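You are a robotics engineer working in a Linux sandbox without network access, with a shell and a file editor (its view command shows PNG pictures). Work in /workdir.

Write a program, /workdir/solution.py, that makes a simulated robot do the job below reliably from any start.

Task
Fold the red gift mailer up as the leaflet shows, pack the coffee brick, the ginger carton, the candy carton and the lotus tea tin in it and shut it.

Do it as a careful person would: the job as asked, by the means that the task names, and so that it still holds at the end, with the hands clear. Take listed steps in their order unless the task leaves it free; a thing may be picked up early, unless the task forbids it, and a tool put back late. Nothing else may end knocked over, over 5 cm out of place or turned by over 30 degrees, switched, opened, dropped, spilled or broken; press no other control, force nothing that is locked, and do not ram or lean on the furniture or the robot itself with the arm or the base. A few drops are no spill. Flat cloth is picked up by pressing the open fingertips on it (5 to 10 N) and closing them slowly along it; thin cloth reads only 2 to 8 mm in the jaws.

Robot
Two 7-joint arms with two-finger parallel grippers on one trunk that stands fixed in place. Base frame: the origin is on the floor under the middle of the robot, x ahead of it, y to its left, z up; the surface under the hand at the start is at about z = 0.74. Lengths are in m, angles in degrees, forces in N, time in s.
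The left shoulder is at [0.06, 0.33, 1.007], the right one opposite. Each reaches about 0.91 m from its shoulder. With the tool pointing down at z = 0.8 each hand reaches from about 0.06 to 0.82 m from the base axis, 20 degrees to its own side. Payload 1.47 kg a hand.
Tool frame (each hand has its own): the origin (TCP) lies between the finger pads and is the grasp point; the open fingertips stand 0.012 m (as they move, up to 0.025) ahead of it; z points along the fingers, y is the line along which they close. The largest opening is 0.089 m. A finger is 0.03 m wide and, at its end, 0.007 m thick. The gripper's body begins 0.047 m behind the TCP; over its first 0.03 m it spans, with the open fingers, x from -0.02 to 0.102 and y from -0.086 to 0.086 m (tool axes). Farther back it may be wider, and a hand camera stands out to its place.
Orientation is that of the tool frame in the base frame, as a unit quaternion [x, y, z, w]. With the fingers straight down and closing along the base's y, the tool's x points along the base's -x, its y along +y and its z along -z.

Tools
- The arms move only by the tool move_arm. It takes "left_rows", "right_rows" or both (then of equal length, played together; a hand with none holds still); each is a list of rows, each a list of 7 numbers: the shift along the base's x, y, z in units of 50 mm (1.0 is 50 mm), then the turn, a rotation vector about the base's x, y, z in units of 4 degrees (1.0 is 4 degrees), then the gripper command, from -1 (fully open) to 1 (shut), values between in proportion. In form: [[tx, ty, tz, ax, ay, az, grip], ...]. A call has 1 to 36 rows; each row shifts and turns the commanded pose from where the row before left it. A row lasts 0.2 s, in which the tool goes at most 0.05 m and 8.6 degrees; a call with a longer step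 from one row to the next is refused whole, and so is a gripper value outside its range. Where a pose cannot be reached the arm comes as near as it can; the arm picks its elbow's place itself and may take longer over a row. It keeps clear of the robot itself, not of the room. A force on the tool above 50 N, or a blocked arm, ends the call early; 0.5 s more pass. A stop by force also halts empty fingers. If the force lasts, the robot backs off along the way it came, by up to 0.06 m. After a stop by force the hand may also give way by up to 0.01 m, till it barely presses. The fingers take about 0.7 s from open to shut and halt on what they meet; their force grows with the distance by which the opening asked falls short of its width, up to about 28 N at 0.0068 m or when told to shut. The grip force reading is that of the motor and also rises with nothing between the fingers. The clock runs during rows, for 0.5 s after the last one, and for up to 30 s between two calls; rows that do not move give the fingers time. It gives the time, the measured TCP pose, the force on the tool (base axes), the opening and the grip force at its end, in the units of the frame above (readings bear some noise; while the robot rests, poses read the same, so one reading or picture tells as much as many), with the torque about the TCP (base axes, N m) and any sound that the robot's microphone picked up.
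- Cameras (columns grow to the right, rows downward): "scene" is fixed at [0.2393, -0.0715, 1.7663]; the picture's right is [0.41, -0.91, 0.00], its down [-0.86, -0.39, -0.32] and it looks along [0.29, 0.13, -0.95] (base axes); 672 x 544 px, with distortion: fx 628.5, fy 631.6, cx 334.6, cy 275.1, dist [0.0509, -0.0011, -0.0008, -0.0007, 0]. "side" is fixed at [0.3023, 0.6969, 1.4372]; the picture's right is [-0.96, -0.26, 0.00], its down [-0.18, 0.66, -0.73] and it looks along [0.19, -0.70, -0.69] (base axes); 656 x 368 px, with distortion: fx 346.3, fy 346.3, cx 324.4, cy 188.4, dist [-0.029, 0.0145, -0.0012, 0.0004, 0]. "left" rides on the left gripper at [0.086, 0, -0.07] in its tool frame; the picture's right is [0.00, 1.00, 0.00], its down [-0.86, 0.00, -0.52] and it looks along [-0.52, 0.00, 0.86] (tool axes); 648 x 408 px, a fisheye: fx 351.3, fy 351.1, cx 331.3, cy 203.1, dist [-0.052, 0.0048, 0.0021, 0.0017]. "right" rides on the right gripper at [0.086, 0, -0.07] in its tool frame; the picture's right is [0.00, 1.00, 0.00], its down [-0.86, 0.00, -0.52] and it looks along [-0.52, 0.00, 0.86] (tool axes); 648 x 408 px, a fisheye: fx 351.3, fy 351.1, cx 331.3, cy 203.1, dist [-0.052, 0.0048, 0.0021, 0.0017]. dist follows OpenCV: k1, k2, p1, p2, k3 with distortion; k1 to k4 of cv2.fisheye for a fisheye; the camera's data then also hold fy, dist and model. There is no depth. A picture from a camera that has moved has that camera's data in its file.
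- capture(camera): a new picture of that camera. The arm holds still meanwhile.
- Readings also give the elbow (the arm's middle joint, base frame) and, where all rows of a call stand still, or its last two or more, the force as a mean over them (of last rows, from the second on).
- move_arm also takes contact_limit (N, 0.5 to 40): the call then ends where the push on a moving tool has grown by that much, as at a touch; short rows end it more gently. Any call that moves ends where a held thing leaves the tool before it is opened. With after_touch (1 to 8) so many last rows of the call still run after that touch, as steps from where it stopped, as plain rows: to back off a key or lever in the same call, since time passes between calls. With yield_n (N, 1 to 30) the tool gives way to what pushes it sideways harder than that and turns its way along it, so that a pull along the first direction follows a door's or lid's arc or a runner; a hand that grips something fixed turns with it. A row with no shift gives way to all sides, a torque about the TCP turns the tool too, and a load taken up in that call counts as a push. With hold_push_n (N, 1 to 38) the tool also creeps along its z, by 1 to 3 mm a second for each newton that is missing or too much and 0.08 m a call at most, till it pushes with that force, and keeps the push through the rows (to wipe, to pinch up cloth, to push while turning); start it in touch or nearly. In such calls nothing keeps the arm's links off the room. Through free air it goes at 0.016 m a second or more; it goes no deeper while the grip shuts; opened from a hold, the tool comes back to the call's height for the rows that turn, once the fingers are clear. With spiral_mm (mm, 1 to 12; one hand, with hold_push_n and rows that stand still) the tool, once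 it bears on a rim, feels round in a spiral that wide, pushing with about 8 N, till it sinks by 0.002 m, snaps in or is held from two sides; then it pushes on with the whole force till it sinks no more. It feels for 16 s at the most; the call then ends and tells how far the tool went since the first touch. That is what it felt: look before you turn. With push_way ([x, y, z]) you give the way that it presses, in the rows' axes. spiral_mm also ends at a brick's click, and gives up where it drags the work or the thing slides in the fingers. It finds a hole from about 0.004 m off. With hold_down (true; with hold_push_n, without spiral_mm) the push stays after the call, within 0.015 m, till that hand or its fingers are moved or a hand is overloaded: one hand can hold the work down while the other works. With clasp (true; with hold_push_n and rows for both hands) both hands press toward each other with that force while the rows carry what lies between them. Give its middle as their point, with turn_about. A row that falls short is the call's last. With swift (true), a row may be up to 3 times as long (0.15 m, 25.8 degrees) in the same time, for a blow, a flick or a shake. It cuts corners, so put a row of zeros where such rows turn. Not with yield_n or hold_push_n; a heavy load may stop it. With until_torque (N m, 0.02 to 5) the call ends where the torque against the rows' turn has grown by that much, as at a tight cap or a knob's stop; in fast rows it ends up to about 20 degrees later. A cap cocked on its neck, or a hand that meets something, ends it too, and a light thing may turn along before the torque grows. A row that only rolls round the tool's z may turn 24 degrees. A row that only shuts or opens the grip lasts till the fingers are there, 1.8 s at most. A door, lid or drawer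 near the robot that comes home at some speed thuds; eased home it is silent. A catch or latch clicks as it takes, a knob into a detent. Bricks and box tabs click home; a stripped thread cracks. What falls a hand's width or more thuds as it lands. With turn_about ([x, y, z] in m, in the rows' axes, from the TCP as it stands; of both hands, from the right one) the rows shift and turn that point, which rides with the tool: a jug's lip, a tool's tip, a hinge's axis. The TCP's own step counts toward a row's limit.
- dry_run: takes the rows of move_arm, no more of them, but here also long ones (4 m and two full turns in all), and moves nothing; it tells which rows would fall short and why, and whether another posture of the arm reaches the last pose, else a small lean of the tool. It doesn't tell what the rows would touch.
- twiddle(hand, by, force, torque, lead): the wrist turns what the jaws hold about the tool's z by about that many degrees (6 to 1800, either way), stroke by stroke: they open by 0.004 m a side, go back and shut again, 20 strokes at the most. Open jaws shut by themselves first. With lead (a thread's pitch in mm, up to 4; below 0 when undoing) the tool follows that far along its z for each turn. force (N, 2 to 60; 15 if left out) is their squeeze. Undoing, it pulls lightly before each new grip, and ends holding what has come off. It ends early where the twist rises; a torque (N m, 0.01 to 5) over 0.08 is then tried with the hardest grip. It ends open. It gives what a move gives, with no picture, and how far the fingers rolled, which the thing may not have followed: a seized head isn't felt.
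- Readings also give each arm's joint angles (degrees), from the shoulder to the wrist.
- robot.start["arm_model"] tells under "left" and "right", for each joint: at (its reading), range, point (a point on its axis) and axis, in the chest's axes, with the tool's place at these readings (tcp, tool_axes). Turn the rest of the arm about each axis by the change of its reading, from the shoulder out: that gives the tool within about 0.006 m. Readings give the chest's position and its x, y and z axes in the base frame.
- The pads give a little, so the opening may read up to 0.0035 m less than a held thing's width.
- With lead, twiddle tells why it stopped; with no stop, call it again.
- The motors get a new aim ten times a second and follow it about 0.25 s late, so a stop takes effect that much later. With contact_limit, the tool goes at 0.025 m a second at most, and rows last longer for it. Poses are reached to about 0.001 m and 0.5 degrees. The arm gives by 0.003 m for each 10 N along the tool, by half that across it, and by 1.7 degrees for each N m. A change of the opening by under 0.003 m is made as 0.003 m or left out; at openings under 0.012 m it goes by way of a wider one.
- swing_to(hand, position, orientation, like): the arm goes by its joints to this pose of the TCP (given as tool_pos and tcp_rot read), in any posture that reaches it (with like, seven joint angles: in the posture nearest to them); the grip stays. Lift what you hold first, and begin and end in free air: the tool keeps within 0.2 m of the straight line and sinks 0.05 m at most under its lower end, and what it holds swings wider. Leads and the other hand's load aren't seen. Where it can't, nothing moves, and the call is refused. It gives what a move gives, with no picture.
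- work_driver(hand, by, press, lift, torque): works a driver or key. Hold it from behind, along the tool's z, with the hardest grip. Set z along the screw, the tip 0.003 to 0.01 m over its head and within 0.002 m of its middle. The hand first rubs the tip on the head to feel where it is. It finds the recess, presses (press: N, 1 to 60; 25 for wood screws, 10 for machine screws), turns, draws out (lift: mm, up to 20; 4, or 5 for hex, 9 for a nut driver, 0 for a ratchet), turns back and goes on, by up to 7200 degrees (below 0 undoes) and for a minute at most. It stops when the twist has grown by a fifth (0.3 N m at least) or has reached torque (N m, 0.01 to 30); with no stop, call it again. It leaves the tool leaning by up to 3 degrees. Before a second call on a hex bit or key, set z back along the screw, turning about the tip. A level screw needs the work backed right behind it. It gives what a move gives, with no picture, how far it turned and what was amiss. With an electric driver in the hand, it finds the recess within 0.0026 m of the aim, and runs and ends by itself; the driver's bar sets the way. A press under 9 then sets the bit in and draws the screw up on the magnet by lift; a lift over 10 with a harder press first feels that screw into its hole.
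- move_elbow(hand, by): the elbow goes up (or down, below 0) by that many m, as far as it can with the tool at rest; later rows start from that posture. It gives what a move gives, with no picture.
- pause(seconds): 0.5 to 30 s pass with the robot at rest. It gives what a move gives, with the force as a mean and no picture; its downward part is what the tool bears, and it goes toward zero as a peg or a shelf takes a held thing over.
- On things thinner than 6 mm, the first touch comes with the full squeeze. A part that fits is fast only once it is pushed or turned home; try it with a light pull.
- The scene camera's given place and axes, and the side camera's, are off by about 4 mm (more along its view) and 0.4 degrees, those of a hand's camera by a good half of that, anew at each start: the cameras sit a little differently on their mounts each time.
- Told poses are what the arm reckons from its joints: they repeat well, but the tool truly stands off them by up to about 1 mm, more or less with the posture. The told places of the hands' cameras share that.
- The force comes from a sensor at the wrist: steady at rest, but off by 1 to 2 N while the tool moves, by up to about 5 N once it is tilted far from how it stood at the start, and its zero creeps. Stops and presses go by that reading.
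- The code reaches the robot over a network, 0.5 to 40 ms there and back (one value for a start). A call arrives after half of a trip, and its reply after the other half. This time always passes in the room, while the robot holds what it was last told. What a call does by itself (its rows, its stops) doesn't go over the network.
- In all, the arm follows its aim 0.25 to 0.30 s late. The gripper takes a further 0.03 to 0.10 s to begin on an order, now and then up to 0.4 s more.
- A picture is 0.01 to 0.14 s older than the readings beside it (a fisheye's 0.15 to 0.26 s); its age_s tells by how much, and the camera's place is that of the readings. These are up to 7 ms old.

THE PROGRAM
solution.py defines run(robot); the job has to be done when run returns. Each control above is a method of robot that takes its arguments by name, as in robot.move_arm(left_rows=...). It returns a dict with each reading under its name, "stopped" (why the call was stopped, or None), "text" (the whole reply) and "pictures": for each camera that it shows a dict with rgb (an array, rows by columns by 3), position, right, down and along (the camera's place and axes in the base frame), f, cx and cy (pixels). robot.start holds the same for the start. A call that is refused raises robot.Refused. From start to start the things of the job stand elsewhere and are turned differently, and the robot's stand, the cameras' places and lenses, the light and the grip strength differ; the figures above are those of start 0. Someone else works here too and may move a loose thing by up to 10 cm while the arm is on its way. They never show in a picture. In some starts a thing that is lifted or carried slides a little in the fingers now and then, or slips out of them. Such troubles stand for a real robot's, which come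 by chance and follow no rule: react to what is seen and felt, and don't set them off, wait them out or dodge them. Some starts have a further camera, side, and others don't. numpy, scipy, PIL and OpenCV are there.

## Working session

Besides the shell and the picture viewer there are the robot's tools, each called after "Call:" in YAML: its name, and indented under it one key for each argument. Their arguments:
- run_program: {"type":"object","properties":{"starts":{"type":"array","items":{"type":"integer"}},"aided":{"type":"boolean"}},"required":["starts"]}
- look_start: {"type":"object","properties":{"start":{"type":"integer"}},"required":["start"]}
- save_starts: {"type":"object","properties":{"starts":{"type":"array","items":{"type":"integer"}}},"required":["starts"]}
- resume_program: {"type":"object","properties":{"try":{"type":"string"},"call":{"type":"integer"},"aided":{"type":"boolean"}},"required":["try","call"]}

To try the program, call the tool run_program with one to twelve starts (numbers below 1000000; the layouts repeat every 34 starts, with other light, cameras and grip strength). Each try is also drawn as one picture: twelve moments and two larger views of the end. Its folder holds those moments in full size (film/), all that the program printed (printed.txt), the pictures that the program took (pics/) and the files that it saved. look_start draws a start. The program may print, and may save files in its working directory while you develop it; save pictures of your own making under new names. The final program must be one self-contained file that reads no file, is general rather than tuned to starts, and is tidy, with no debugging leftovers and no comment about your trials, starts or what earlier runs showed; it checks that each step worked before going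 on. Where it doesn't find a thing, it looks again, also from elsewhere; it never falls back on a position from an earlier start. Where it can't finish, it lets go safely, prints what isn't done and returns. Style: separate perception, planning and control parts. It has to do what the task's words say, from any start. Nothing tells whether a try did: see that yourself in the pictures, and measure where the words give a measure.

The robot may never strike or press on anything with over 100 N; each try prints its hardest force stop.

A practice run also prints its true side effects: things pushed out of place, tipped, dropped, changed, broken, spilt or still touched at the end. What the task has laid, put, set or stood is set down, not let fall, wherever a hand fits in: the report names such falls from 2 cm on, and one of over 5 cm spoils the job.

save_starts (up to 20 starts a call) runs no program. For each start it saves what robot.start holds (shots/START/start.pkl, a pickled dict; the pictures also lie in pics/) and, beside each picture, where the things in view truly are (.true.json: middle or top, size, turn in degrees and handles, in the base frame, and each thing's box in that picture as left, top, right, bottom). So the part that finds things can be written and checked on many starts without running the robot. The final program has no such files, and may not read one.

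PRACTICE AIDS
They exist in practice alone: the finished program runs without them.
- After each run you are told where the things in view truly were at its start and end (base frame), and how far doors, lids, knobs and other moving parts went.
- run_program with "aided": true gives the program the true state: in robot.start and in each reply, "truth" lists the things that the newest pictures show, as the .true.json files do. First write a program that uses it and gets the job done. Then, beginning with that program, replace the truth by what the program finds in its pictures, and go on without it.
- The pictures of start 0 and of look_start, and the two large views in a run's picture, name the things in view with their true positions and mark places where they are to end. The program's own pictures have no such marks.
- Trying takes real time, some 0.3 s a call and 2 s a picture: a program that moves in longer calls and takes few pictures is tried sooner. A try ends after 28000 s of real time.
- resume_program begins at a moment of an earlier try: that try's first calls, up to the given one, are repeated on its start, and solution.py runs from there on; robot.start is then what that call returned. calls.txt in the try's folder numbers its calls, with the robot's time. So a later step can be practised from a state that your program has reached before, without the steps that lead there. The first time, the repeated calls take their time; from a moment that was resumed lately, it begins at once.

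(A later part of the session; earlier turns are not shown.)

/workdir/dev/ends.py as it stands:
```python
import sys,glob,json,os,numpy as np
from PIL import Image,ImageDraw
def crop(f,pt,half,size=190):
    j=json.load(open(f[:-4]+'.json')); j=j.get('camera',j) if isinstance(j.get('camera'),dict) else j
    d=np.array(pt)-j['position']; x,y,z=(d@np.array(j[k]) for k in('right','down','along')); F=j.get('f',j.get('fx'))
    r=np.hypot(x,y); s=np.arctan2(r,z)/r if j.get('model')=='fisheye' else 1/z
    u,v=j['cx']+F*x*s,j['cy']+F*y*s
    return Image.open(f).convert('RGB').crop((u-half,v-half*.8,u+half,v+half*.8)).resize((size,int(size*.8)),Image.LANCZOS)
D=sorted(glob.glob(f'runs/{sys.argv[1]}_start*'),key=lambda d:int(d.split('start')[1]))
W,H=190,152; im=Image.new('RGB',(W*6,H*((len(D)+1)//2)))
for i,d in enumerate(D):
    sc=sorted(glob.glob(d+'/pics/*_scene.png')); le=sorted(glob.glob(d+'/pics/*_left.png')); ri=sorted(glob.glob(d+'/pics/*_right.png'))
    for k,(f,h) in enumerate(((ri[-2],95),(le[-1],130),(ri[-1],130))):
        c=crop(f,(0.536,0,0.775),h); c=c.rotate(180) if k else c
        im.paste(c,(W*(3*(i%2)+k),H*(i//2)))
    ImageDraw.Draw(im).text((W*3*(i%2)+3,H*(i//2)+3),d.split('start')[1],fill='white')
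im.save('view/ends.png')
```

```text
truly, parts that move: red gift mailer right inner wall turns from 90 (shut) to 0 (open) degrees: 0 at the start, 0 to 110.3 on the way, 87.7 at the end; red gift mailer right wall top turns from 90 (shut) to 0 (open) degrees: 0 at the start, 0 to 98.2 on the way, 91.6 at the end; red gift mailer right back ear turns from 90 (shut) to 0 (open) degrees: 0 at the start, -3.7 to 150.8 on the way, 89.5 at the end; red gift mailer right outer wall turns from 90 (shut) to 0 (open) degrees: -0 at the start, -0 to 90.5 on the way, 89.5 at the end; red gift mailer left front ear turns from 90 (shut) to 0 (open) degrees: -0 at the start, -6.7 to 157 on the way, 89.5 at the end; red gift mailer right lid wing turns from 90 (shut) to 0 (open) degrees: 0 at the start, 0 to 92 on the way, 88.9 at the end; red gift mailer left outer wall turns from 90 (shut) to 0 (open) degrees: -0 at the start, -0.2 to 90.5 on the way, 89.5 at the end; red gift mailer left wall top turns from 90 (shut) to 0 (open) degrees: 0 at the start, 0 to 98.2 on the way, 90.1 at the end
The mailer is folded, packed and shut.

start 121: the program ran to its end; ended at 619 s after 409 calls; force stops 0; side effects: none; picture: runs/072_start121/film.png
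truly, at the start (base frame, m): red gift mailer middle [0.584, -0.024, 0.741], turned -15.0 degrees; coffee brick middle [0.493, 0.29, 0.753], turned 20.0 degrees; red gift mailer inside top [0.585, -0.02, 0.743], turned -15.0 degrees; ginger carton middle [0.65, 0.381, 0.752], turned -145.0 degrees; candy carton middle [0.517, -0.304, 0.751], turned -63.0 degrees; lotus tea tin middle [0.453, -0.179, 0.753], turned 7.0 degrees; red gift mailer left lid wing middle [0.52, 0.178, 0.741], turned to 0.0 degrees (shut 90.0, open 0.0); red gift mailer left front ear middle [0.439, -0.078, 0.741], turned to -0.0 degrees (shut 90.0, open 0.0); red gift mailer left back ear middle [0.484, 0.094, 0.741], turned to 0.0 degrees (shut 90.0, open 0.0); red gift mailer tuck flap middle [0.652, 0.23, 0.741], turned to -0.0 degrees (shut 90.0, open 0.0); red gift mailer front wall middle [0.561, -0.111, 0.741], turned to 0.0 degrees (shut 90.0, open 0.0); red gift mailer lid middle [0.63, 0.148, 0.741], turned to -0.0 degrees (shut 90.0, open 0.0); red gift mailer left outer wall middle [0.456, 0.01, 0.741], turned to -0.0 degrees (shut 90.0, open 0.0); red gift mailer left wall top middle [0.424, 0.018, 0.741], turned to -0.0 degrees (shut 90.0, open 0.0); red gift mailer left inner wall middle [0.393, 0.026, 0.741], turned to -0.0 degrees (shut 90.0, open 0.0); red gift mailer back wall middle [0.607, 0.063, 0.741], turned to -0.0 degrees (shut 90.0, open 0.0)
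truly, at the end (base frame, m): red gift mailer middle [0.539, -0.002, 0.741], turned -90.0 degrees; coffee brick middle [0.51, 0.032, 0.756], turned 90.0 degrees; red gift mailer inside top [0.543, -0.002, 0.743], turned -90.0 degrees; ginger carton middle [0.568, -0.042, 0.755], turned 90.0 degrees; candy carton middle [0.52, -0.051, 0.754], turned -91.0 degrees; lotus tea tin middle [0.568, 0.046, 0.756], turned -54.0 degrees; red gift mailer right wall top middle [0.539, -0.102, 0.8], turned to 91.6 degrees (shut 90.0, open 0.0); red gift mailer left wall top middle [0.54, 0.099, 0.8], turned to 92.7 degrees (shut 90.0, open 0.0); red gift mailer right front ear middle [0.505, -0.102, 0.77], turned to 89.5 degrees (shut 90.0, open 0.0); red gift mailer left front ear middle [0.506, 0.099, 0.77], turned to 89.5 degrees (shut 90.0, open 0.0); red gift mailer right outer wall middle [0.539, -0.105, 0.771], turned to 89.5 degrees (shut 90.0, open 0.0); red gift mailer right lid wing middle [0.539, -0.094, 0.777], turned to 88.9 degrees (shut 90.0, open 0.0); red gift mailer left outer wall middle [0.54, 0.102, 0.771], turned to 89.5 degrees (shut 90.0, open 0.0); red gift mailer left lid wing middle [0.539, 0.091, 0.777], turned to 88.9 degrees (shut 90.0, open 0.0); red gift mailer right inner wall middle [0.539, -0.098, 0.771], turned to 87.7 degrees (shut 90.0, open 0.0); red gift mailer left inner wall middle [0.54, 0.095, 0.771], turned to 86.6 degrees (shut 90.0, open 0.0)
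truly, parts that move: red gift mailer left lid wing turns from 90 (shut) to 0 (open) degrees: 0 at the start, -1 to 91.9 on the way, 88.9 at the end; red gift mailer left front ear turns from 90 (shut) to 0 (open) degrees: -0 at the start, -6.5 to 157.5 on the way, 89.5 at the end; red gift mailer left back ear turns from 90 (shut) to 0 (open) degrees: 0 at the start, -1.1 to 152.2 on the way, 89.5 at the end; red gift mailer tuck flap turns from 90 (shut) to 0 (open) degrees: -0 at the start, -0 to 116.6 on the way, 88.9 at the end; red gift mailer front wall turns from 90 (shut) to 0 (open) degrees: 0 at the start, 0 to 139.1 on the way, 89.1 at the end; red gift mailer lid turns from 90 (shut) to 0 (open) degrees: -0 at the start, -26.8 to 90.7 on the way, 90.7 at the end; red gift mailer left outer wall turns from 90 (shut) to 0 (open) degrees: -0 at the start, -0 to 90.5 on the way, 89.5 at the end; red gift mailer left wall top turns from 90 (shut) to 0 (open) degrees: -0 at the start, -0 to 98.2 on the way, 92.7 at the end
The mailer is folded, packed and shut.
```

```bash
cd /workdir && cp solution.py old/final_v2.py && python dev/ends.py 072
```

```text
(no output)
```

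View /workdir/view/ends.png

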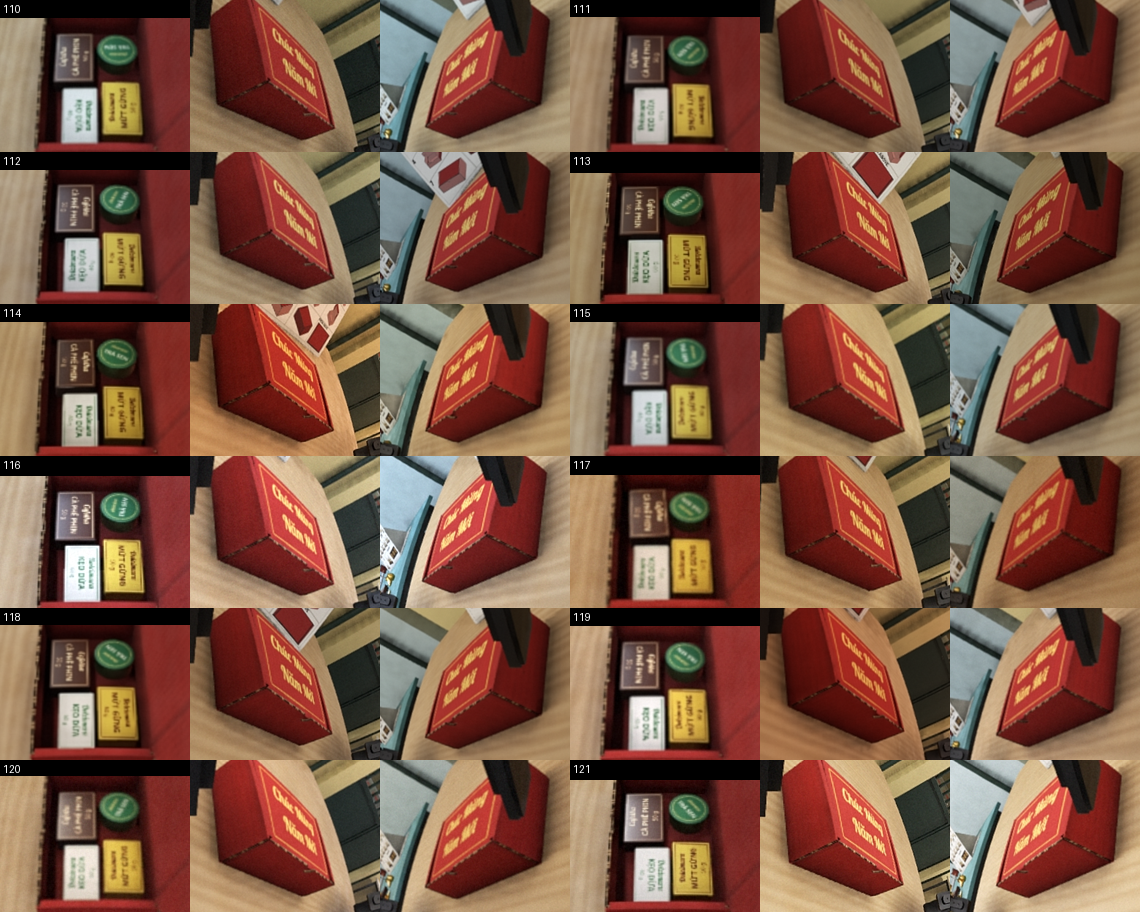

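Call:
run_program:
  starts: [122,123,124,125,126,127,128,129,130,131,132,133]

```text
start 122: the program ran to its end; ended at 607 s after 392 calls; force stops 0; side effects: none; picture: runs/073_start122/film.png
truly, at the start (base frame, m): red gift mailer middle [0.536, 0.018, 0.741], turned -114.0 degrees; coffee brick middle [0.492, 0.373, 0.753], turned -122.0 degrees; red gift mailer inside top [0.54, 0.016, 0.743], turned -114.0 degrees; ginger carton middle [0.718, 0.335, 0.752], turned 178.0 degrees; candy carton middle [0.541, -0.317, 0.751], turned -49.0 degrees; lotus tea tin middle [0.709, -0.232, 0.753], turned 146.0 degrees; red gift mailer right inner wall middle [0.456, -0.163, 0.741], turned to 0.0 degrees (shut 90.0, open 0.0); red gift mailer right wall top middle [0.469, -0.134, 0.741], turned to 0.0 degrees (shut 90.0, open 0.0); red gift mailer right outer wall middle [0.482, -0.104, 0.741], turned to -0.0 degrees (shut 90.0, open 0.0); red gift mailer right front ear middle [0.404, -0.062, 0.741], turned to -0.0 degrees (shut 90.0, open 0.0); red gift mailer left front ear middle [0.507, 0.17, 0.741], turned to -0.0 degrees (shut 90.0, open 0.0); red gift mailer right back ear middle [0.566, -0.134, 0.741], turned to 0.0 degrees (shut 90.0, open 0.0); red gift mailer front wall middle [0.454, 0.054, 0.741], turned to 0.0 degrees (shut 90.0, open 0.0); red gift mailer left outer wall middle [0.59, 0.139, 0.741], turned to -0.0 degrees (shut 90.0, open 0.0); red gift mailer left wall top middle [0.604, 0.169, 0.741], turned to 0.0 degrees (shut 90.0, open 0.0); red gift mailer left inner wall middle [0.617, 0.199, 0.741], turned to 0.0 degrees (shut 90.0, open 0.0)
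truly, at the end (base frame, m): red gift mailer middle [0.537, -0.001, 0.741], turned -90.0 degrees; coffee brick middle [0.506, 0.033, 0.756], turned -90.0 degrees; red gift mailer inside top [0.541, -0.001, 0.743], turned -90.0 degrees; ginger carton middle [0.565, -0.04, 0.755], turned 90.0 degrees; candy carton middle [0.517, -0.048, 0.754], turned -90.0 degrees; lotus tea tin middle [0.566, 0.047, 0.756], turned 86.0 degrees; red gift mailer right wall top middle [0.536, -0.101, 0.801], turned to 89.1 degrees (shut 90.0, open 0.0); red gift mailer left wall top middle [0.537, 0.1, 0.8], turned to 92.9 degrees (shut 90.0, open 0.0); red gift mailer right front ear middle [0.502, -0.101, 0.77], turned to 89.5 degrees (shut 90.0, open 0.0); red gift mailer left front ear middle [0.503, 0.1, 0.77], turned to 89.5 degrees (shut 90.0, open 0.0); red gift mailer right outer wall middle [0.536, -0.104, 0.771], turned to 89.5 degrees (shut 90.0, open 0.0); red gift mailer right lid wing middle [0.537, -0.093, 0.776], turned to 88.9 degrees (shut 90.0, open 0.0); red gift mailer left outer wall middle [0.537, 0.103, 0.771], turned to 89.5 degrees (shut 90.0, open 0.0); red gift mailer left lid wing middle [0.537, 0.092, 0.776], turned to 88.9 degrees (shut 90.0, open 0.0); red gift mailer right inner wall middle [0.536, -0.097, 0.772], turned to 90.2 degrees (shut 90.0, open 0.0); red gift mailer left inner wall middle [0.537, 0.096, 0.771], turned to 86.4 degrees (shut 90.0, open 0.0)
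truly, parts that move: red gift mailer right inner wall turns from 90 (shut) to 0 (open) degrees: 0 at the start, 0 to 109.7 on the way, 90.2 at the end; red gift mailer right wall top turns from 90 (shut) to 0 (open) degrees: 0 at the start, 0 to 98.1 on the way, 89.1 at the end; red gift mailer right outer wall turns from 90 (shut) to 0 (open) degrees: -0 at the start, -0 to 90.5 on the way, 89.5 at the end; red gift mailer right front ear turns from 90 (shut) to 0 (open) degrees: -0 at the start, -27.4 to 157 on the way, 89.5 at the end; red gift mailer left front ear turns from 90 (shut) to 0 (open) degrees: -0 at the start, -6.7 to 157.2 on the way, 89.5 at the end; red gift mailer right back ear turns from 90 (shut) to 0 (open) degrees: 0 at the start, -6.4 to 151.4 on the way, 89.5 at the end; red gift mailer front wall turns from 90 (shut) to 0 (open) degrees: 0 at the start, 0 to 139.2 on the way, 89.2 at the end; red gift mailer left outer wall turns from 90 (shut) to 0 (open) degrees: -0 at the start, -0.1 to 90.5 on the way, 89.5 at the end
The mailer is folded, packed and shut.

start 123: the program ran to its end; ended at 599 s after 385 calls; force stops 0; side effects: none; picture: runs/073_start123/film.png
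truly, at the start (base frame, m): red gift mailer middle [0.407, -0.114, 0.741], turned -84.0 degrees; coffee brick middle [0.576, 0.189, 0.753], turned -169.0 degrees; red gift mailer inside top [0.411, -0.114, 0.743], turned -84.0 degrees; ginger carton middle [0.682, 0.158, 0.752], turned -165.0 degrees; candy carton middle [0.494, -0.417, 0.751], turned 68.0 degrees; lotus tea tin middle [0.721, -0.353, 0.753], turned -41.0 degrees; red gift mailer right inner wall middle [0.427, -0.311, 0.741], turned to 0.0 degrees (shut 90.0, open 0.0); red gift mailer right wall top middle [0.424, -0.279, 0.741], turned to 0.0 degrees (shut 90.0, open 0.0); red gift mailer left inner wall middle [0.387, 0.083, 0.741], turned to 0.0 degrees (shut 90.0, open 0.0); red gift mailer right outer wall middle [0.42, -0.247, 0.741], turned to -0.0 degrees (shut 90.0, open 0.0); red gift mailer left wall top middle [0.39, 0.051, 0.741], turned to 0.0 degrees (shut 90.0, open 0.0); red gift mailer left back ear middle [0.482, 0.021, 0.741], turned to 0.0 degrees (shut 90.0, open 0.0); red gift mailer right back ear middle [0.508, -0.231, 0.741], turned to 0.0 degrees (shut 90.0, open 0.0); red gift mailer left outer wall middle [0.393, 0.018, 0.741], turned to -0.0 degrees (shut 90.0, open 0.0); red gift mailer right front ear middle [0.331, -0.249, 0.741], turned to -0.0 degrees (shut 90.0, open 0.0); red gift mailer left lid wing middle [0.574, 0.017, 0.741], turned to 0.0 degrees (shut 90.0, open 0.0)
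truly, at the end (base frame, m): red gift mailer middle [0.537, 0.002, 0.741], turned -90.0 degrees; coffee brick middle [0.511, 0.037, 0.756], turned -90.0 degrees; red gift mailer inside top [0.541, 0.002, 0.743], turned -90.0 degrees; ginger carton middle [0.57, -0.037, 0.755], turned -90.0 degrees; candy carton middle [0.521, -0.044, 0.754], turned 90.0 degrees; lotus tea tin middle [0.569, 0.049, 0.756], turned 18.0 degrees; red gift mailer left wall top middle [0.537, 0.102, 0.801], turned to 90.4 degrees (shut 90.0, open 0.0); red gift mailer right wall top middle [0.537, -0.098, 0.8], turned to 92.0 degrees (shut 90.0, open 0.0); red gift mailer left front ear middle [0.503, 0.102, 0.77], turned to 89.5 degrees (shut 90.0, open 0.0); red gift mailer right front ear middle [0.503, -0.098, 0.77], turned to 89.5 degrees (shut 90.0, open 0.0); red gift mailer left outer wall middle [0.537, 0.105, 0.771], turned to 89.5 degrees (shut 90.0, open 0.0); red gift mailer right outer wall middle [0.537, -0.102, 0.771], turned to 89.5 degrees (shut 90.0, open 0.0); red gift mailer left lid wing middle [0.537, 0.094, 0.776], turned to 88.9 degrees (shut 90.0, open 0.0); red gift mailer right lid wing middle [0.537, -0.091, 0.776], turned to 88.9 degrees (shut 90.0, open 0.0); red gift mailer left inner wall middle [0.537, 0.098, 0.771], turned to 88.9 degrees (shut 90.0, open 0.0); red gift mailer right inner wall middle [0.537, -0.095, 0.771], turned to 87.3 degrees (shut 90.0, open 0.0)
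truly, parts that move: red gift mailer right inner wall turns from 90 (shut) to 0 (open) degrees: 0 at the start, 0 to 110.5 on the way, 87.3 at the end; red gift mailer right wall top turns from 90 (shut) to 0 (open) degrees: 0 at the start, 0 to 98.2 on the way, 92 at the end; red gift mailer left inner wall turns from 90 (shut) to 0 (open) degrees: 0 at the start, 0 to 110.2 on the way, 88.9 at the end; red gift mailer right outer wall turns from 90 (shut) to 0 (open) degrees: -0 at the start, -0 to 90.5 on the way, 89.5 at the end; red gift mailer left wall top turns from 90 (shut) to 0 (open) degrees: 0 at the start, 0 to 98.2 on the way, 90.4 at the end; red gift mailer left back ear turns from 90 (shut) to 0 (open) degrees: 0 at the start, -0.9 to 153.1 on the way, 89.5 at the end; red gift mailer right back ear turns from 90 (shut) to 0 (open) degrees: 0 at the start, -6.2 to 152.7 on the way, 89.5 at the end; red gift mailer left outer wall turns from 90 (shut) to 0 (open) degrees: -0 at the start, -0.3 to 90.4 on the way, 89.5 at the end
The mailer is folded, packed and shut.

start 124: the program ran to its end; ended at 619 s after 410 calls; force stops 0; side effects: none; picture: runs/073_start124/film.png
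truly, at the start (base frame, m): red gift mailer middle [0.555, -0.17, 0.741], turned -42.0 degrees; coffee brick middle [0.406, 0.084, 0.753], turned -19.0 degrees; red gift mailer inside top [0.558, -0.167, 0.743], turned -42.0 degrees; ginger carton middle [0.696, 0.277, 0.752], turned 114.0 degrees; candy carton middle [0.442, -0.392, 0.751], turned -70.0 degrees; lotus tea tin middle [0.565, -0.443, 0.753], turned -139.0 degrees; red gift mailer left back ear middle [0.52, -0.019, 0.741], turned to 0.0 degrees (shut 90.0, open 0.0); red gift mailer left inner wall middle [0.408, -0.038, 0.741], turned to 0.0 degrees (shut 90.0, open 0.0); red gift mailer left lid wing middle [0.59, 0.04, 0.741], turned to 0.0 degrees (shut 90.0, open 0.0); red gift mailer left wall top middle [0.432, -0.059, 0.741], turned to 0.0 degrees (shut 90.0, open 0.0); red gift mailer left outer wall middle [0.456, -0.081, 0.741], turned to -0.0 degrees (shut 90.0, open 0.0); red gift mailer front wall middle [0.495, -0.237, 0.741], turned to 0.0 degrees (shut 90.0, open 0.0); red gift mailer right front ear middle [0.591, -0.321, 0.741], turned to -0.0 degrees (shut 90.0, open 0.0); red gift mailer left front ear middle [0.402, -0.151, 0.741], turned to -0.0 degrees (shut 90.0, open 0.0); red gift mailer back wall middle [0.615, -0.103, 0.741], turned to -0.0 degrees (shut 90.0, open 0.0); red gift mailer lid middle [0.674, -0.037, 0.741], turned to -0.0 degrees (shut 90.0, open 0.0)
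truly, at the end (base frame, m): red gift mailer middle [0.537, 0.0, 0.741], turned -90.0 degrees; coffee brick middle [0.51, 0.036, 0.756], turned -91.0 degrees; red gift mailer inside top [0.541, 0.0, 0.743], turned -90.0 degrees; ginger carton middle [0.567, -0.037, 0.755], turned 89.0 degrees; candy carton middle [0.518, -0.05, 0.754], turned -90.0 degrees; lotus tea tin middle [0.569, 0.047, 0.756], turned -79.0 degrees; red gift mailer right wall top middle [0.537, -0.1, 0.8], turned to 91.4 degrees (shut 90.0, open 0.0); red gift mailer left wall top middle [0.538, 0.1, 0.8], turned to 92.2 degrees (shut 90.0, open 0.0); red gift mailer right front ear middle [0.503, -0.1, 0.77], turned to 89.5 degrees (shut 90.0, open 0.0); red gift mailer left front ear middle [0.504, 0.101, 0.77], turned to 89.5 degrees (shut 90.0, open 0.0); red gift mailer right outer wall middle [0.537, -0.103, 0.771], turned to 89.5 degrees (shut 90.0, open 0.0); red gift mailer left outer wall middle [0.538, 0.104, 0.771], turned to 89.5 degrees (shut 90.0, open 0.0); red gift mailer right lid wing middle [0.537, -0.092, 0.776], turned to 88.9 degrees (shut 90.0, open 0.0); red gift mailer left lid wing middle [0.538, 0.093, 0.776], turned to 88.9 degrees (shut 90.0, open 0.0); red gift mailer right inner wall middle [0.537, -0.096, 0.771], turned to 87.9 degrees (shut 90.0, open 0.0); red gift mailer left inner wall middle [0.538, 0.097, 0.771], turned to 87.1 degrees (shut 90.0, open 0.0)
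truly, parts that move: red gift mailer left back ear turns from 90 (shut) to 0 (open) degrees: 0 at the start, -1.1 to 153.5 on the way, 89.5 at the end; red gift mailer left inner wall turns from 90 (shut) to 0 (open) degrees: 0 at the start, 0 to 109.8 on the way, 87.1 at the end; red gift mailer left lid wing turns from 90 (shut) to 0 (open) degrees: 0 at the start, 0 to 91.9 on the way, 88.9 at the end; red gift mailer left wall top turns from 90 (shut) to 0 (open) degrees: 0 at the start, 0 to 98.2 on the way, 92.2 at the end; red gift mailer left outer wall turns from 90 (shut) to 0 (open) degrees: -0 at the start, -0 to 90.5 on the way, 89.5 at the end; red gift mailer front wall turns from 90 (shut) to 0 (open) degrees: 0 at the start, 0 to 139.3 on the way, 89.2 at the end; red gift mailer right front ear turns from 90 (shut) to 0 (open) degrees: -0 at the start, -27.6 to 156.5 on the way, 89.5 at the end; red gift mailer left front ear turns from 90 (shut) to 0 (open) degrees: -0 at the start, -6.7 to 157.4 on the way, 89.5 at the end
The mailer is folded, packed and shut.

start 125: the program ran to its end; ended at 598 s after 386 calls; force stops 0; side effects: none; picture: runs/073_start125/film.png
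truly, at the start (base frame, m): red gift mailer middle [0.466, -0.122, 0.741], turned -82.0 degrees; coffee brick middle [0.505, 0.212, 0.753], turned 101.0 degrees; red gift mailer inside top [0.47, -0.121, 0.743], turned -82.0 degrees; ginger carton middle [0.431, 0.325, 0.752], turned 177.0 degrees; candy carton middle [0.388, -0.421, 0.751], turned 174.0 degrees; lotus tea tin middle [0.63, -0.454, 0.753], turned -176.0 degrees; red gift mailer left inner wall middle [0.439, 0.074, 0.741], turned to 0.0 degrees (shut 90.0, open 0.0); red gift mailer left wall top middle [0.443, 0.042, 0.741], turned to 0.0 degrees (shut 90.0, open 0.0); red gift mailer left outer wall middle [0.448, 0.01, 0.741], turned to -0.0 degrees (shut 90.0, open 0.0); red gift mailer left back ear middle [0.537, 0.016, 0.741], turned to 0.0 degrees (shut 90.0, open 0.0); red gift mailer left front ear middle [0.361, -0.009, 0.741], turned to -0.0 degrees (shut 90.0, open 0.0); red gift mailer right inner wall middle [0.493, -0.318, 0.741], turned to 0.0 degrees (shut 90.0, open 0.0); red gift mailer right wall top middle [0.489, -0.286, 0.741], turned to 0.0 degrees (shut 90.0, open 0.0); red gift mailer left lid wing middle [0.628, 0.015, 0.741], turned to 0.0 degrees (shut 90.0, open 0.0); red gift mailer right back ear middle [0.571, -0.235, 0.741], turned to 0.0 degrees (shut 90.0, open 0.0); red gift mailer right outer wall middle [0.484, -0.254, 0.741], turned to -0.0 degrees (shut 90.0, open 0.0)
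truly, at the end (base frame, m): red gift mailer middle [0.537, 0.001, 0.741], turned -90.0 degrees; coffee brick middle [0.509, 0.036, 0.756], turned 90.0 degrees; red gift mailer inside top [0.541, 0.001, 0.743], turned -90.0 degrees; ginger carton middle [0.567, -0.037, 0.755], turned -90.0 degrees; candy carton middle [0.516, -0.049, 0.754], turned 90.0 degrees; lotus tea tin middle [0.566, 0.049, 0.756], turned -117.0 degrees; red gift mailer left wall top middle [0.537, 0.101, 0.8], turned to 93.2 degrees (shut 90.0, open 0.0); red gift mailer right wall top middle [0.537, -0.099, 0.8], turned to 91.3 degrees (shut 90.0, open 0.0); red gift mailer left front ear middle [0.503, 0.101, 0.77], turned to 89.5 degrees (shut 90.0, open 0.0); red gift mailer right front ear middle [0.503, -0.099, 0.77], turned to 89.5 degrees (shut 90.0, open 0.0); red gift mailer left outer wall middle [0.537, 0.105, 0.771], turned to 89.5 degrees (shut 90.0, open 0.0); red gift mailer right outer wall middle [0.537, -0.102, 0.771], turned to 89.5 degrees (shut 90.0, open 0.0); red gift mailer left lid wing middle [0.537, 0.093, 0.776], turned to 88.9 degrees (shut 90.0, open 0.0); red gift mailer right lid wing middle [0.537, -0.091, 0.776], turned to 88.9 degrees (shut 90.0, open 0.0); red gift mailer left inner wall middle [0.537, 0.097, 0.771], turned to 86.1 degrees (shut 90.0, open 0.0); red gift mailer right inner wall middle [0.537, -0.095, 0.771], turned to 88.0 degrees (shut 90.0, open 0.0)
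truly, parts that move: red gift mailer left inner wall turns from 90 (shut) to 0 (open) degrees: 0 at the start, 0 to 102.6 on the way, 86.1 at the end; red gift mailer left wall top turns from 90 (shut) to 0 (open) degrees: 0 at the start, 0 to 98.1 on the way, 93.2 at the end; red gift mailer left outer wall turns from 90 (shut) to 0 (open) degrees: -0 at the start, -0.2 to 90.5 on the way, 89.5 at the end; red gift mailer left back ear turns from 90 (shut) to 0 (open) degrees: 0 at the start, -1.1 to 153.7 on the way, 89.5 at the end; red gift mailer left front ear turns from 90 (shut) to 0 (open) degrees: -0 at the start, -6.2 to 156 on the way, 89.5 at the end; red gift mailer right inner wall turns from 90 (shut) to 0 (open) degrees: 0 at the start, 0 to 110.3 on the way, 88 at the end; red gift mailer right wall top turns from 90 (shut) to 0 (open) degrees: 0 at the start, 0 to 98.1 on the way, 91.3 at the end; red gift mailer left lid wing turns from 90 (shut) to 0 (open) degrees: 0 at the start, -0.3 to 92.1 on the way, 88.9 at the end
The mailer is folded, packed and shut.

start 126: the program ran to its end; ended at 581 s after 383 calls; force stops 0; side effects: none; picture: runs/073_start126/film.png
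truly, at the start (base frame, m): red gift mailer middle [0.451, 0.021, 0.741], turned -75.0 degrees; coffee brick middle [0.38, 0.369, 0.753], turned 24.0 degrees; red gift mailer inside top [0.455, 0.022, 0.743], turned -75.0 degrees; ginger carton middle [0.574, 0.324, 0.752], turned -27.0 degrees; candy carton middle [0.45, -0.324, 0.751], turned -6.0 degrees; lotus tea tin middle [0.648, -0.433, 0.753], turned -133.0 degrees; red gift mailer left outer wall middle [0.416, 0.149, 0.741], turned to -0.0 degrees (shut 90.0, open 0.0); red gift mailer left wall top middle [0.407, 0.181, 0.741], turned to 0.0 degrees (shut 90.0, open 0.0); red gift mailer left inner wall middle [0.399, 0.212, 0.741], turned to 0.0 degrees (shut 90.0, open 0.0); red gift mailer left back ear middle [0.503, 0.167, 0.741], turned to 0.0 degrees (shut 90.0, open 0.0); red gift mailer left front ear middle [0.332, 0.12, 0.741], turned to -0.0 degrees (shut 90.0, open 0.0); red gift mailer right front ear middle [0.399, -0.125, 0.741], turned to -0.0 degrees (shut 90.0, open 0.0); red gift mailer back wall middle [0.538, 0.045, 0.741], turned to -0.0 degrees (shut 90.0, open 0.0); red gift mailer left lid wing middle [0.594, 0.178, 0.741], turned to 0.0 degrees (shut 90.0, open 0.0); red gift mailer front wall middle [0.365, -0.003, 0.741], turned to 0.0 degrees (shut 90.0, open 0.0); red gift mailer right outer wall middle [0.486, -0.107, 0.741], turned to -0.0 degrees (shut 90.0, open 0.0)
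truly, at the end (base frame, m): red gift mailer middle [0.537, 0.0, 0.741], turned -90.0 degrees; coffee brick middle [0.51, 0.035, 0.756], turned -90.0 degrees; red gift mailer inside top [0.541, 0.0, 0.743], turned -90.0 degrees; ginger carton middle [0.567, -0.039, 0.755], turned -90.0 degrees; candy carton middle [0.517, -0.048, 0.754], turned -91.0 degrees; lotus tea tin middle [0.567, 0.048, 0.756], turned -74.0 degrees; red gift mailer left wall top middle [0.538, 0.1, 0.8], turned to 91.7 degrees (shut 90.0, open 0.0); red gift mailer right wall top middle [0.537, -0.1, 0.8], turned to 91.7 degrees (shut 90.0, open 0.0); red gift mailer left front ear middle [0.504, 0.1, 0.77], turned to 89.5 degrees (shut 90.0, open 0.0); red gift mailer right front ear middle [0.503, -0.1, 0.77], turned to 89.5 degrees (shut 90.0, open 0.0); red gift mailer left outer wall middle [0.538, 0.104, 0.771], turned to 89.5 degrees (shut 90.0, open 0.0); red gift mailer right outer wall middle [0.537, -0.103, 0.771], turned to 89.5 degrees (shut 90.0, open 0.0); red gift mailer left lid wing middle [0.538, 0.093, 0.776], turned to 88.9 degrees (shut 90.0, open 0.0); red gift mailer right lid wing middle [0.537, -0.092, 0.776], turned to 88.9 degrees (shut 90.0, open 0.0); red gift mailer left inner wall middle [0.538, 0.097, 0.771], turned to 87.6 degrees (shut 90.0, open 0.0); red gift mailer right inner wall middle [0.537, -0.096, 0.771], turned to 87.6 degrees (shut 90.0, open 0.0)
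truly, parts that move: red gift mailer left outer wall turns from 90 (shut) to 0 (open) degrees: -0 at the start, -0.4 to 90.5 on the way, 89.5 at the end; red gift mailer left wall top turns from 90 (shut) to 0 (open) degrees: 0 at the start, 0 to 98.2 on the way, 91.7 at the end; red gift mailer left inner wall turns from 90 (shut) to 0 (open) degrees: 0 at the start, 0 to 109.3 on the way, 87.6 at the end; red gift mailer left back ear turns from 90 (shut) to 0 (open) degrees: 0 at the start, -1 to 154.4 on the way, 89.5 at the end; red gift mailer left front ear turns from 90 (shut) to 0 (open) degrees: -0 at the start, -7.3 to 158.3 on the way, 89.5 at the end; red gift mailer right front ear turns from 90 (shut) to 0 (open) degrees: -0 at the start, -30.5 to 156.5 on the way, 89.5 at the end; red gift mailer back wall turns from 90 (shut) to 0 (open) degrees: -0 at the start, -0.9 to 106.9 on the way, 91.3 at the end; red gift mailer left lid wing turns from 90 (shut) to 0 (open) degrees: 0 at the start, 0 to 92.6 on the way, 88.9 at the end
The mailer is folded, packed and shut.

start 127: the program ran to its end; ended at 591 s after 396 calls; force stops 0; side effects: none; picture: runs/073_start127/film.png
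truly, at the start (base frame, m): red gift mailer middle [0.501, 0.06, 0.741], turned -158.0 degrees; coffee brick middle [0.339, 0.284, 0.753], turned 180.0 degrees; red gift mailer inside top [0.503, 0.056, 0.743], turned -158.0 degrees; ginger carton middle [0.399, 0.426, 0.752], turned -108.0 degrees; candy carton middle [0.329, -0.306, 0.751], turned 53.0 degrees; lotus tea tin middle [0.642, -0.284, 0.753], turned 95.0 degrees; red gift mailer right lid wing middle [0.462, -0.149, 0.741], turned to 0.0 degrees (shut 90.0, open 0.0); red gift mailer right back ear middle [0.417, -0.07, 0.741], turned to 0.0 degrees (shut 90.0, open 0.0); red gift mailer lid middle [0.568, -0.106, 0.741], turned to -0.0 degrees (shut 90.0, open 0.0); red gift mailer tuck flap middle [0.599, -0.185, 0.741], turned to -0.0 degrees (shut 90.0, open 0.0); red gift mailer back wall middle [0.535, -0.024, 0.741], turned to -0.0 degrees (shut 90.0, open 0.0); red gift mailer right outer wall middle [0.378, 0.01, 0.741], turned to -0.0 degrees (shut 90.0, open 0.0); red gift mailer right wall top middle [0.347, -0.002, 0.741], turned to 0.0 degrees (shut 90.0, open 0.0); red gift mailer right inner wall middle [0.317, -0.014, 0.741], turned to 0.0 degrees (shut 90.0, open 0.0); red gift mailer left lid wing middle [0.674, -0.065, 0.741], turned to 0.0 degrees (shut 90.0, open 0.0); red gift mailer front wall middle [0.468, 0.143, 0.741], turned to 0.0 degrees (shut 90.0, open 0.0)
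truly, at the end (base frame, m): red gift mailer middle [0.536, -0.002, 0.741], turned -90.0 degrees; coffee brick middle [0.509, 0.031, 0.756], turned 91.0 degrees; red gift mailer inside top [0.54, -0.002, 0.743], turned -90.0 degrees; ginger carton middle [0.566, -0.042, 0.755], turned 90.0 degrees; candy carton middle [0.516, -0.051, 0.754], turned 90.0 degrees; lotus tea tin middle [0.565, 0.046, 0.756], turned 155.0 degrees; red gift mailer right wall top middle [0.536, -0.103, 0.8], turned to 91.6 degrees (shut 90.0, open 0.0); red gift mailer left wall top middle [0.536, 0.098, 0.8], turned to 92.9 degrees (shut 90.0, open 0.0); red gift mailer right front ear middle [0.502, -0.103, 0.77], turned to 89.5 degrees (shut 90.0, open 0.0); red gift mailer left front ear middle [0.502, 0.098, 0.77], turned to 89.5 degrees (shut 90.0, open 0.0); red gift mailer right outer wall middle [0.536, -0.106, 0.771], turned to 89.5 degrees (shut 90.0, open 0.0); red gift mailer left outer wall middle [0.536, 0.101, 0.771], turned to 89.5 degrees (shut 90.0, open 0.0); red gift mailer right lid wing middle [0.536, -0.095, 0.776], turned to 88.9 degrees (shut 90.0, open 0.0); red gift mailer left lid wing middle [0.536, 0.09, 0.776], turned to 88.9 degrees (shut 90.0, open 0.0); red gift mailer right inner wall middle [0.536, -0.099, 0.771], turned to 87.7 degrees (shut 90.0, open 0.0); red gift mailer left inner wall middle [0.536, 0.094, 0.771], turned to 86.4 degrees (shut 90.0, open 0.0)
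truly, parts that move: red gift mailer right lid wing turns from 90 (shut) to 0 (open) degrees: 0 at the start, -0.2 to 92.4 on the way, 88.9 at the end; red gift mailer right back ear turns from 90 (shut) to 0 (open) degrees: 0 at the start, -4.8 to 151.8 on the way, 89.5 at the end; red gift mailer lid turns from 90 (shut) to 0 (open) degrees: -0 at the start, -27.8 to 91.1 on the way, 91.1 at the end; red gift mailer tuck flap turns from 90 (shut) to 0 (open) degrees: -0 at the start, -0.2 to 116.8 on the way, 88.5 at the end; red gift mailer back wall turns from 90 (shut) to 0 (open) degrees: -0 at the start, -0.7 to 108.6 on the way, 91.1 at the end; red gift mailer right outer wall turns from 90 (shut) to 0 (open) degrees: -0 at the start, -0 to 90.5 on the way, 89.5 at the end; red gift mailer right wall top turns from 90 (shut) to 0 (open) degrees: 0 at the start, 0 to 98.2 on the way, 91.6 at the end; red gift mailer right inner wall turns from 90 (shut) to 0 (open) degrees: 0 at the start, 0 to 109.3 on the way, 87.7 at the end
The mailer is folded, packed and shut.

start 128: the program ran to its end; ended at 618 s after 405 calls; force stops 0; side effects: none; picture: runs/073_start128/film.png
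truly, at the start (base frame, m): red gift mailer middle [0.474, -0.003, 0.741], turned -99.0 degrees; coffee brick middle [0.633, 0.233, 0.753], turned 140.0 degrees; red gift mailer inside top [0.478, -0.004, 0.743], turned -99.0 degrees; ginger carton middle [0.449, 0.36, 0.752], turned -1.0 degrees; candy carton middle [0.482, -0.33, 0.751], turned 157.0 degrees; lotus tea tin middle [0.461, -0.424, 0.753], turned 109.0 degrees; red gift mailer left front ear middle [0.407, 0.136, 0.741], turned to -0.0 degrees (shut 90.0, open 0.0); red gift mailer left outer wall middle [0.495, 0.128, 0.741], turned to -0.0 degrees (shut 90.0, open 0.0); red gift mailer left wall top middle [0.5, 0.16, 0.741], turned to 0.0 degrees (shut 90.0, open 0.0); red gift mailer left inner wall middle [0.506, 0.192, 0.741], turned to 0.0 degrees (shut 90.0, open 0.0); red gift mailer front wall middle [0.385, 0.011, 0.741], turned to 0.0 degrees (shut 90.0, open 0.0); red gift mailer left back ear middle [0.582, 0.107, 0.741], turned to 0.0 degrees (shut 90.0, open 0.0); red gift mailer right wall top middle [0.447, -0.167, 0.741], turned to 0.0 degrees (shut 90.0, open 0.0); red gift mailer right outer wall middle [0.453, -0.135, 0.741], turned to -0.0 degrees (shut 90.0, open 0.0); red gift mailer right inner wall middle [0.442, -0.199, 0.741], turned to 0.0 degrees (shut 90.0, open 0.0); red gift mailer right front ear middle [0.366, -0.114, 0.741], turned to -0.0 degrees (shut 90.0, open 0.0)
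truly, at the end (base frame, m): red gift mailer middle [0.535, 0.002, 0.741], turned -90.0 degrees; coffee brick middle [0.508, 0.037, 0.756], turned 90.0 degrees; red gift mailer inside top [0.539, 0.002, 0.743], turned -90.0 degrees; ginger carton middle [0.564, -0.035, 0.755], turned 90.0 degrees; candy carton middle [0.515, -0.046, 0.754], turned 90.0 degrees; lotus tea tin middle [0.568, 0.05, 0.756], turned 168.0 degrees; red gift mailer right wall top middle [0.535, -0.098, 0.8], turned to 91.8 degrees (shut 90.0, open 0.0); red gift mailer left wall top middle [0.536, 0.102, 0.8], turned to 92.3 degrees (shut 90.0, open 0.0); red gift mailer right front ear middle [0.501, -0.098, 0.77], turned to 89.5 degrees (shut 90.0, open 0.0); red gift mailer left front ear middle [0.502, 0.102, 0.77], turned to 89.5 degrees (shut 90.0, open 0.0); red gift mailer right outer wall middle [0.535, -0.101, 0.771], turned to 89.5 degrees (shut 90.0, open 0.0); red gift mailer right lid wing middle [0.535, -0.09, 0.776], turned to 88.9 degrees (shut 90.0, open 0.0); red gift mailer left outer wall middle [0.536, 0.106, 0.771], turned to 89.5 degrees (shut 90.0, open 0.0); red gift mailer left lid wing middle [0.536, 0.094, 0.776], turned to 88.9 degrees (shut 90.0, open 0.0); red gift mailer right inner wall middle [0.535, -0.094, 0.771], turned to 87.5 degrees (shut 90.0, open 0.0); red gift mailer left inner wall middle [0.536, 0.098, 0.771], turned to 87.0 degrees (shut 90.0, open 0.0)
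truly, parts that move: red gift mailer left front ear turns from 90 (shut) to 0 (open) degrees: -0 at the start, -6.7 to 156.5 on the way, 89.5 at the end; red gift mailer left outer wall turns from 90 (shut) to 0 (open) degrees: -0 at the start, -0.1 to 90.5 on the way, 89.5 at the end; red gift mailer left wall top turns from 90 (shut) to 0 (open) degrees: 0 at the start, 0 to 98 on the way, 92.3 at the end; red gift mailer left inner wall turns from 90 (shut) to 0 (open) degrees: 0 at the start, 0 to 109.8 on the way, 87 at the end; red gift mailer front wall turns from 90 (shut) to 0 (open) degrees: 0 at the start, -0.1 to 139.3 on the way, 89.2 at the end; red gift mailer left back ear turns from 90 (shut) to 0 (open) degrees: 0 at the start, -1.1 to 153.8 on the way, 89.5 at the end; red gift mailer right wall top turns from 90 (shut) to 0 (open) degrees: 0 at the start, 0 to 98 on the way, 91.8 at the end; red gift mailer right outer wall turns from 90 (shut) to 0 (open) degrees: -0 at the start, -0 to 90.5 on the way, 89.5 at the end
The mailer is folded, packed and shut.

start 129: the program ran to its end; ended at 602 s after 386 calls; force stops 0; side effects: none; picture: runs/073_start129/film.png
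truly, at the start (base frame, m): red gift mailer middle [0.532, -0.109, 0.741], turned -69.0 degrees; coffee brick middle [0.603, 0.157, 0.753], turned -71.0 degrees; red gift mailer inside top [0.536, -0.107, 0.743], turned -69.0 degrees; ginger carton middle [0.557, 0.268, 0.752], turned 12.0 degrees; candy carton middle [0.729, -0.528, 0.751], turned 137.0 degrees; lotus tea tin middle [0.559, -0.421, 0.753], turned 124.0 degrees; red gift mailer right front ear middle [0.495, -0.259, 0.741], turned to -0.0 degrees (shut 90.0, open 0.0); red gift mailer left inner wall middle [0.461, 0.076, 0.741], turned to 0.0 degrees (shut 90.0, open 0.0); red gift mailer front wall middle [0.449, -0.141, 0.741], turned to 0.0 degrees (shut 90.0, open 0.0); red gift mailer right outer wall middle [0.58, -0.233, 0.741], turned to -0.0 degrees (shut 90.0, open 0.0); red gift mailer right wall top middle [0.592, -0.263, 0.741], turned to 0.0 degrees (shut 90.0, open 0.0); red gift mailer left wall top middle [0.473, 0.046, 0.741], turned to 0.0 degrees (shut 90.0, open 0.0); red gift mailer right inner wall middle [0.604, -0.293, 0.741], turned to 0.0 degrees (shut 90.0, open 0.0); red gift mailer left outer wall middle [0.485, 0.016, 0.741], turned to -0.0 degrees (shut 90.0, open 0.0); red gift mailer left back ear middle [0.57, 0.042, 0.741], turned to 0.0 degrees (shut 90.0, open 0.0); red gift mailer left front ear middle [0.404, -0.022, 0.741], turned to -0.0 degrees (shut 90.0, open 0.0)
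truly, at the end (base frame, m): red gift mailer middle [0.537, 0.001, 0.741], turned -90.0 degrees; coffee brick middle [0.509, 0.037, 0.756], turned -91.0 degrees; red gift mailer inside top [0.541, 0.001, 0.743], turned -90.0 degrees; ginger carton middle [0.566, -0.038, 0.755], turned 89.0 degrees; candy carton middle [0.517, -0.045, 0.754], turned 89.0 degrees; lotus tea tin middle [0.568, 0.05, 0.756], turned -176.0 degrees; red gift mailer right wall top middle [0.536, -0.099, 0.8], turned to 91.7 degrees (shut 90.0, open 0.0); red gift mailer left wall top middle [0.538, 0.101, 0.8], turned to 92.6 degrees (shut 90.0, open 0.0); red gift mailer right front ear middle [0.502, -0.099, 0.77], turned to 89.5 degrees (shut 90.0, open 0.0); red gift mailer left front ear middle [0.504, 0.101, 0.77], turned to 89.5 degrees (shut 90.0, open 0.0); red gift mailer right outer wall middle [0.536, -0.102, 0.771], turned to 89.5 degrees (shut 90.0, open 0.0); red gift mailer right lid wing middle [0.536, -0.091, 0.776], turned to 88.9 degrees (shut 90.0, open 0.0); red gift mailer left outer wall middle [0.538, 0.105, 0.771], turned to 89.5 degrees (shut 90.0, open 0.0); red gift mailer left lid wing middle [0.538, 0.093, 0.776], turned to 88.9 degrees (shut 90.0, open 0.0); red gift mailer right inner wall middle [0.536, -0.095, 0.771], turned to 87.6 degrees (shut 90.0, open 0.0); red gift mailer left inner wall middle [0.538, 0.097, 0.771], turned to 86.7 degrees (shut 90.0, open 0.0)
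truly, parts that move: red gift mailer right front ear turns from 90 (shut) to 0 (open) degrees: -0 at the start, -30.1 to 156.8 on the way, 89.5 at the end; red gift mailer left inner wall turns from 90 (shut) to 0 (open) degrees: 0 at the start, 0 to 109.8 on the way, 86.7 at the end; red gift mailer front wall turns from 90 (shut) to 0 (open) degrees: 0 at the start, 0 to 139 on the way, 89.2 at the end; red gift mailer right outer wall turns from 90 (shut) to 0 (open) degrees: -0 at the start, -0 to 90.5 on the way, 89.5 at the end; red gift mailer right wall top turns from 90 (shut) to 0 (open) degrees: 0 at the start, 0 to 98.2 on the way, 91.7 at the end; red gift mailer left wall top turns from 90 (shut) to 0 (open) degrees: 0 at the start, 0 to 98.3 on the way, 92.6 at the end; red gift mailer right inner wall turns from 90 (shut) to 0 (open) degrees: 0 at the start, 0 to 109.3 on the way, 87.6 at the end; red gift mailer left outer wall turns from 90 (shut) to 0 (open) degrees: -0 at the start, -0 to 90.5 on the way, 89.5 at the end
The mailer is folded, packed and shut.

start 130: the program ran to its end; ended at 626 s after 397 calls; force stops 0; side effects: none; picture: runs/073_start130/film.png
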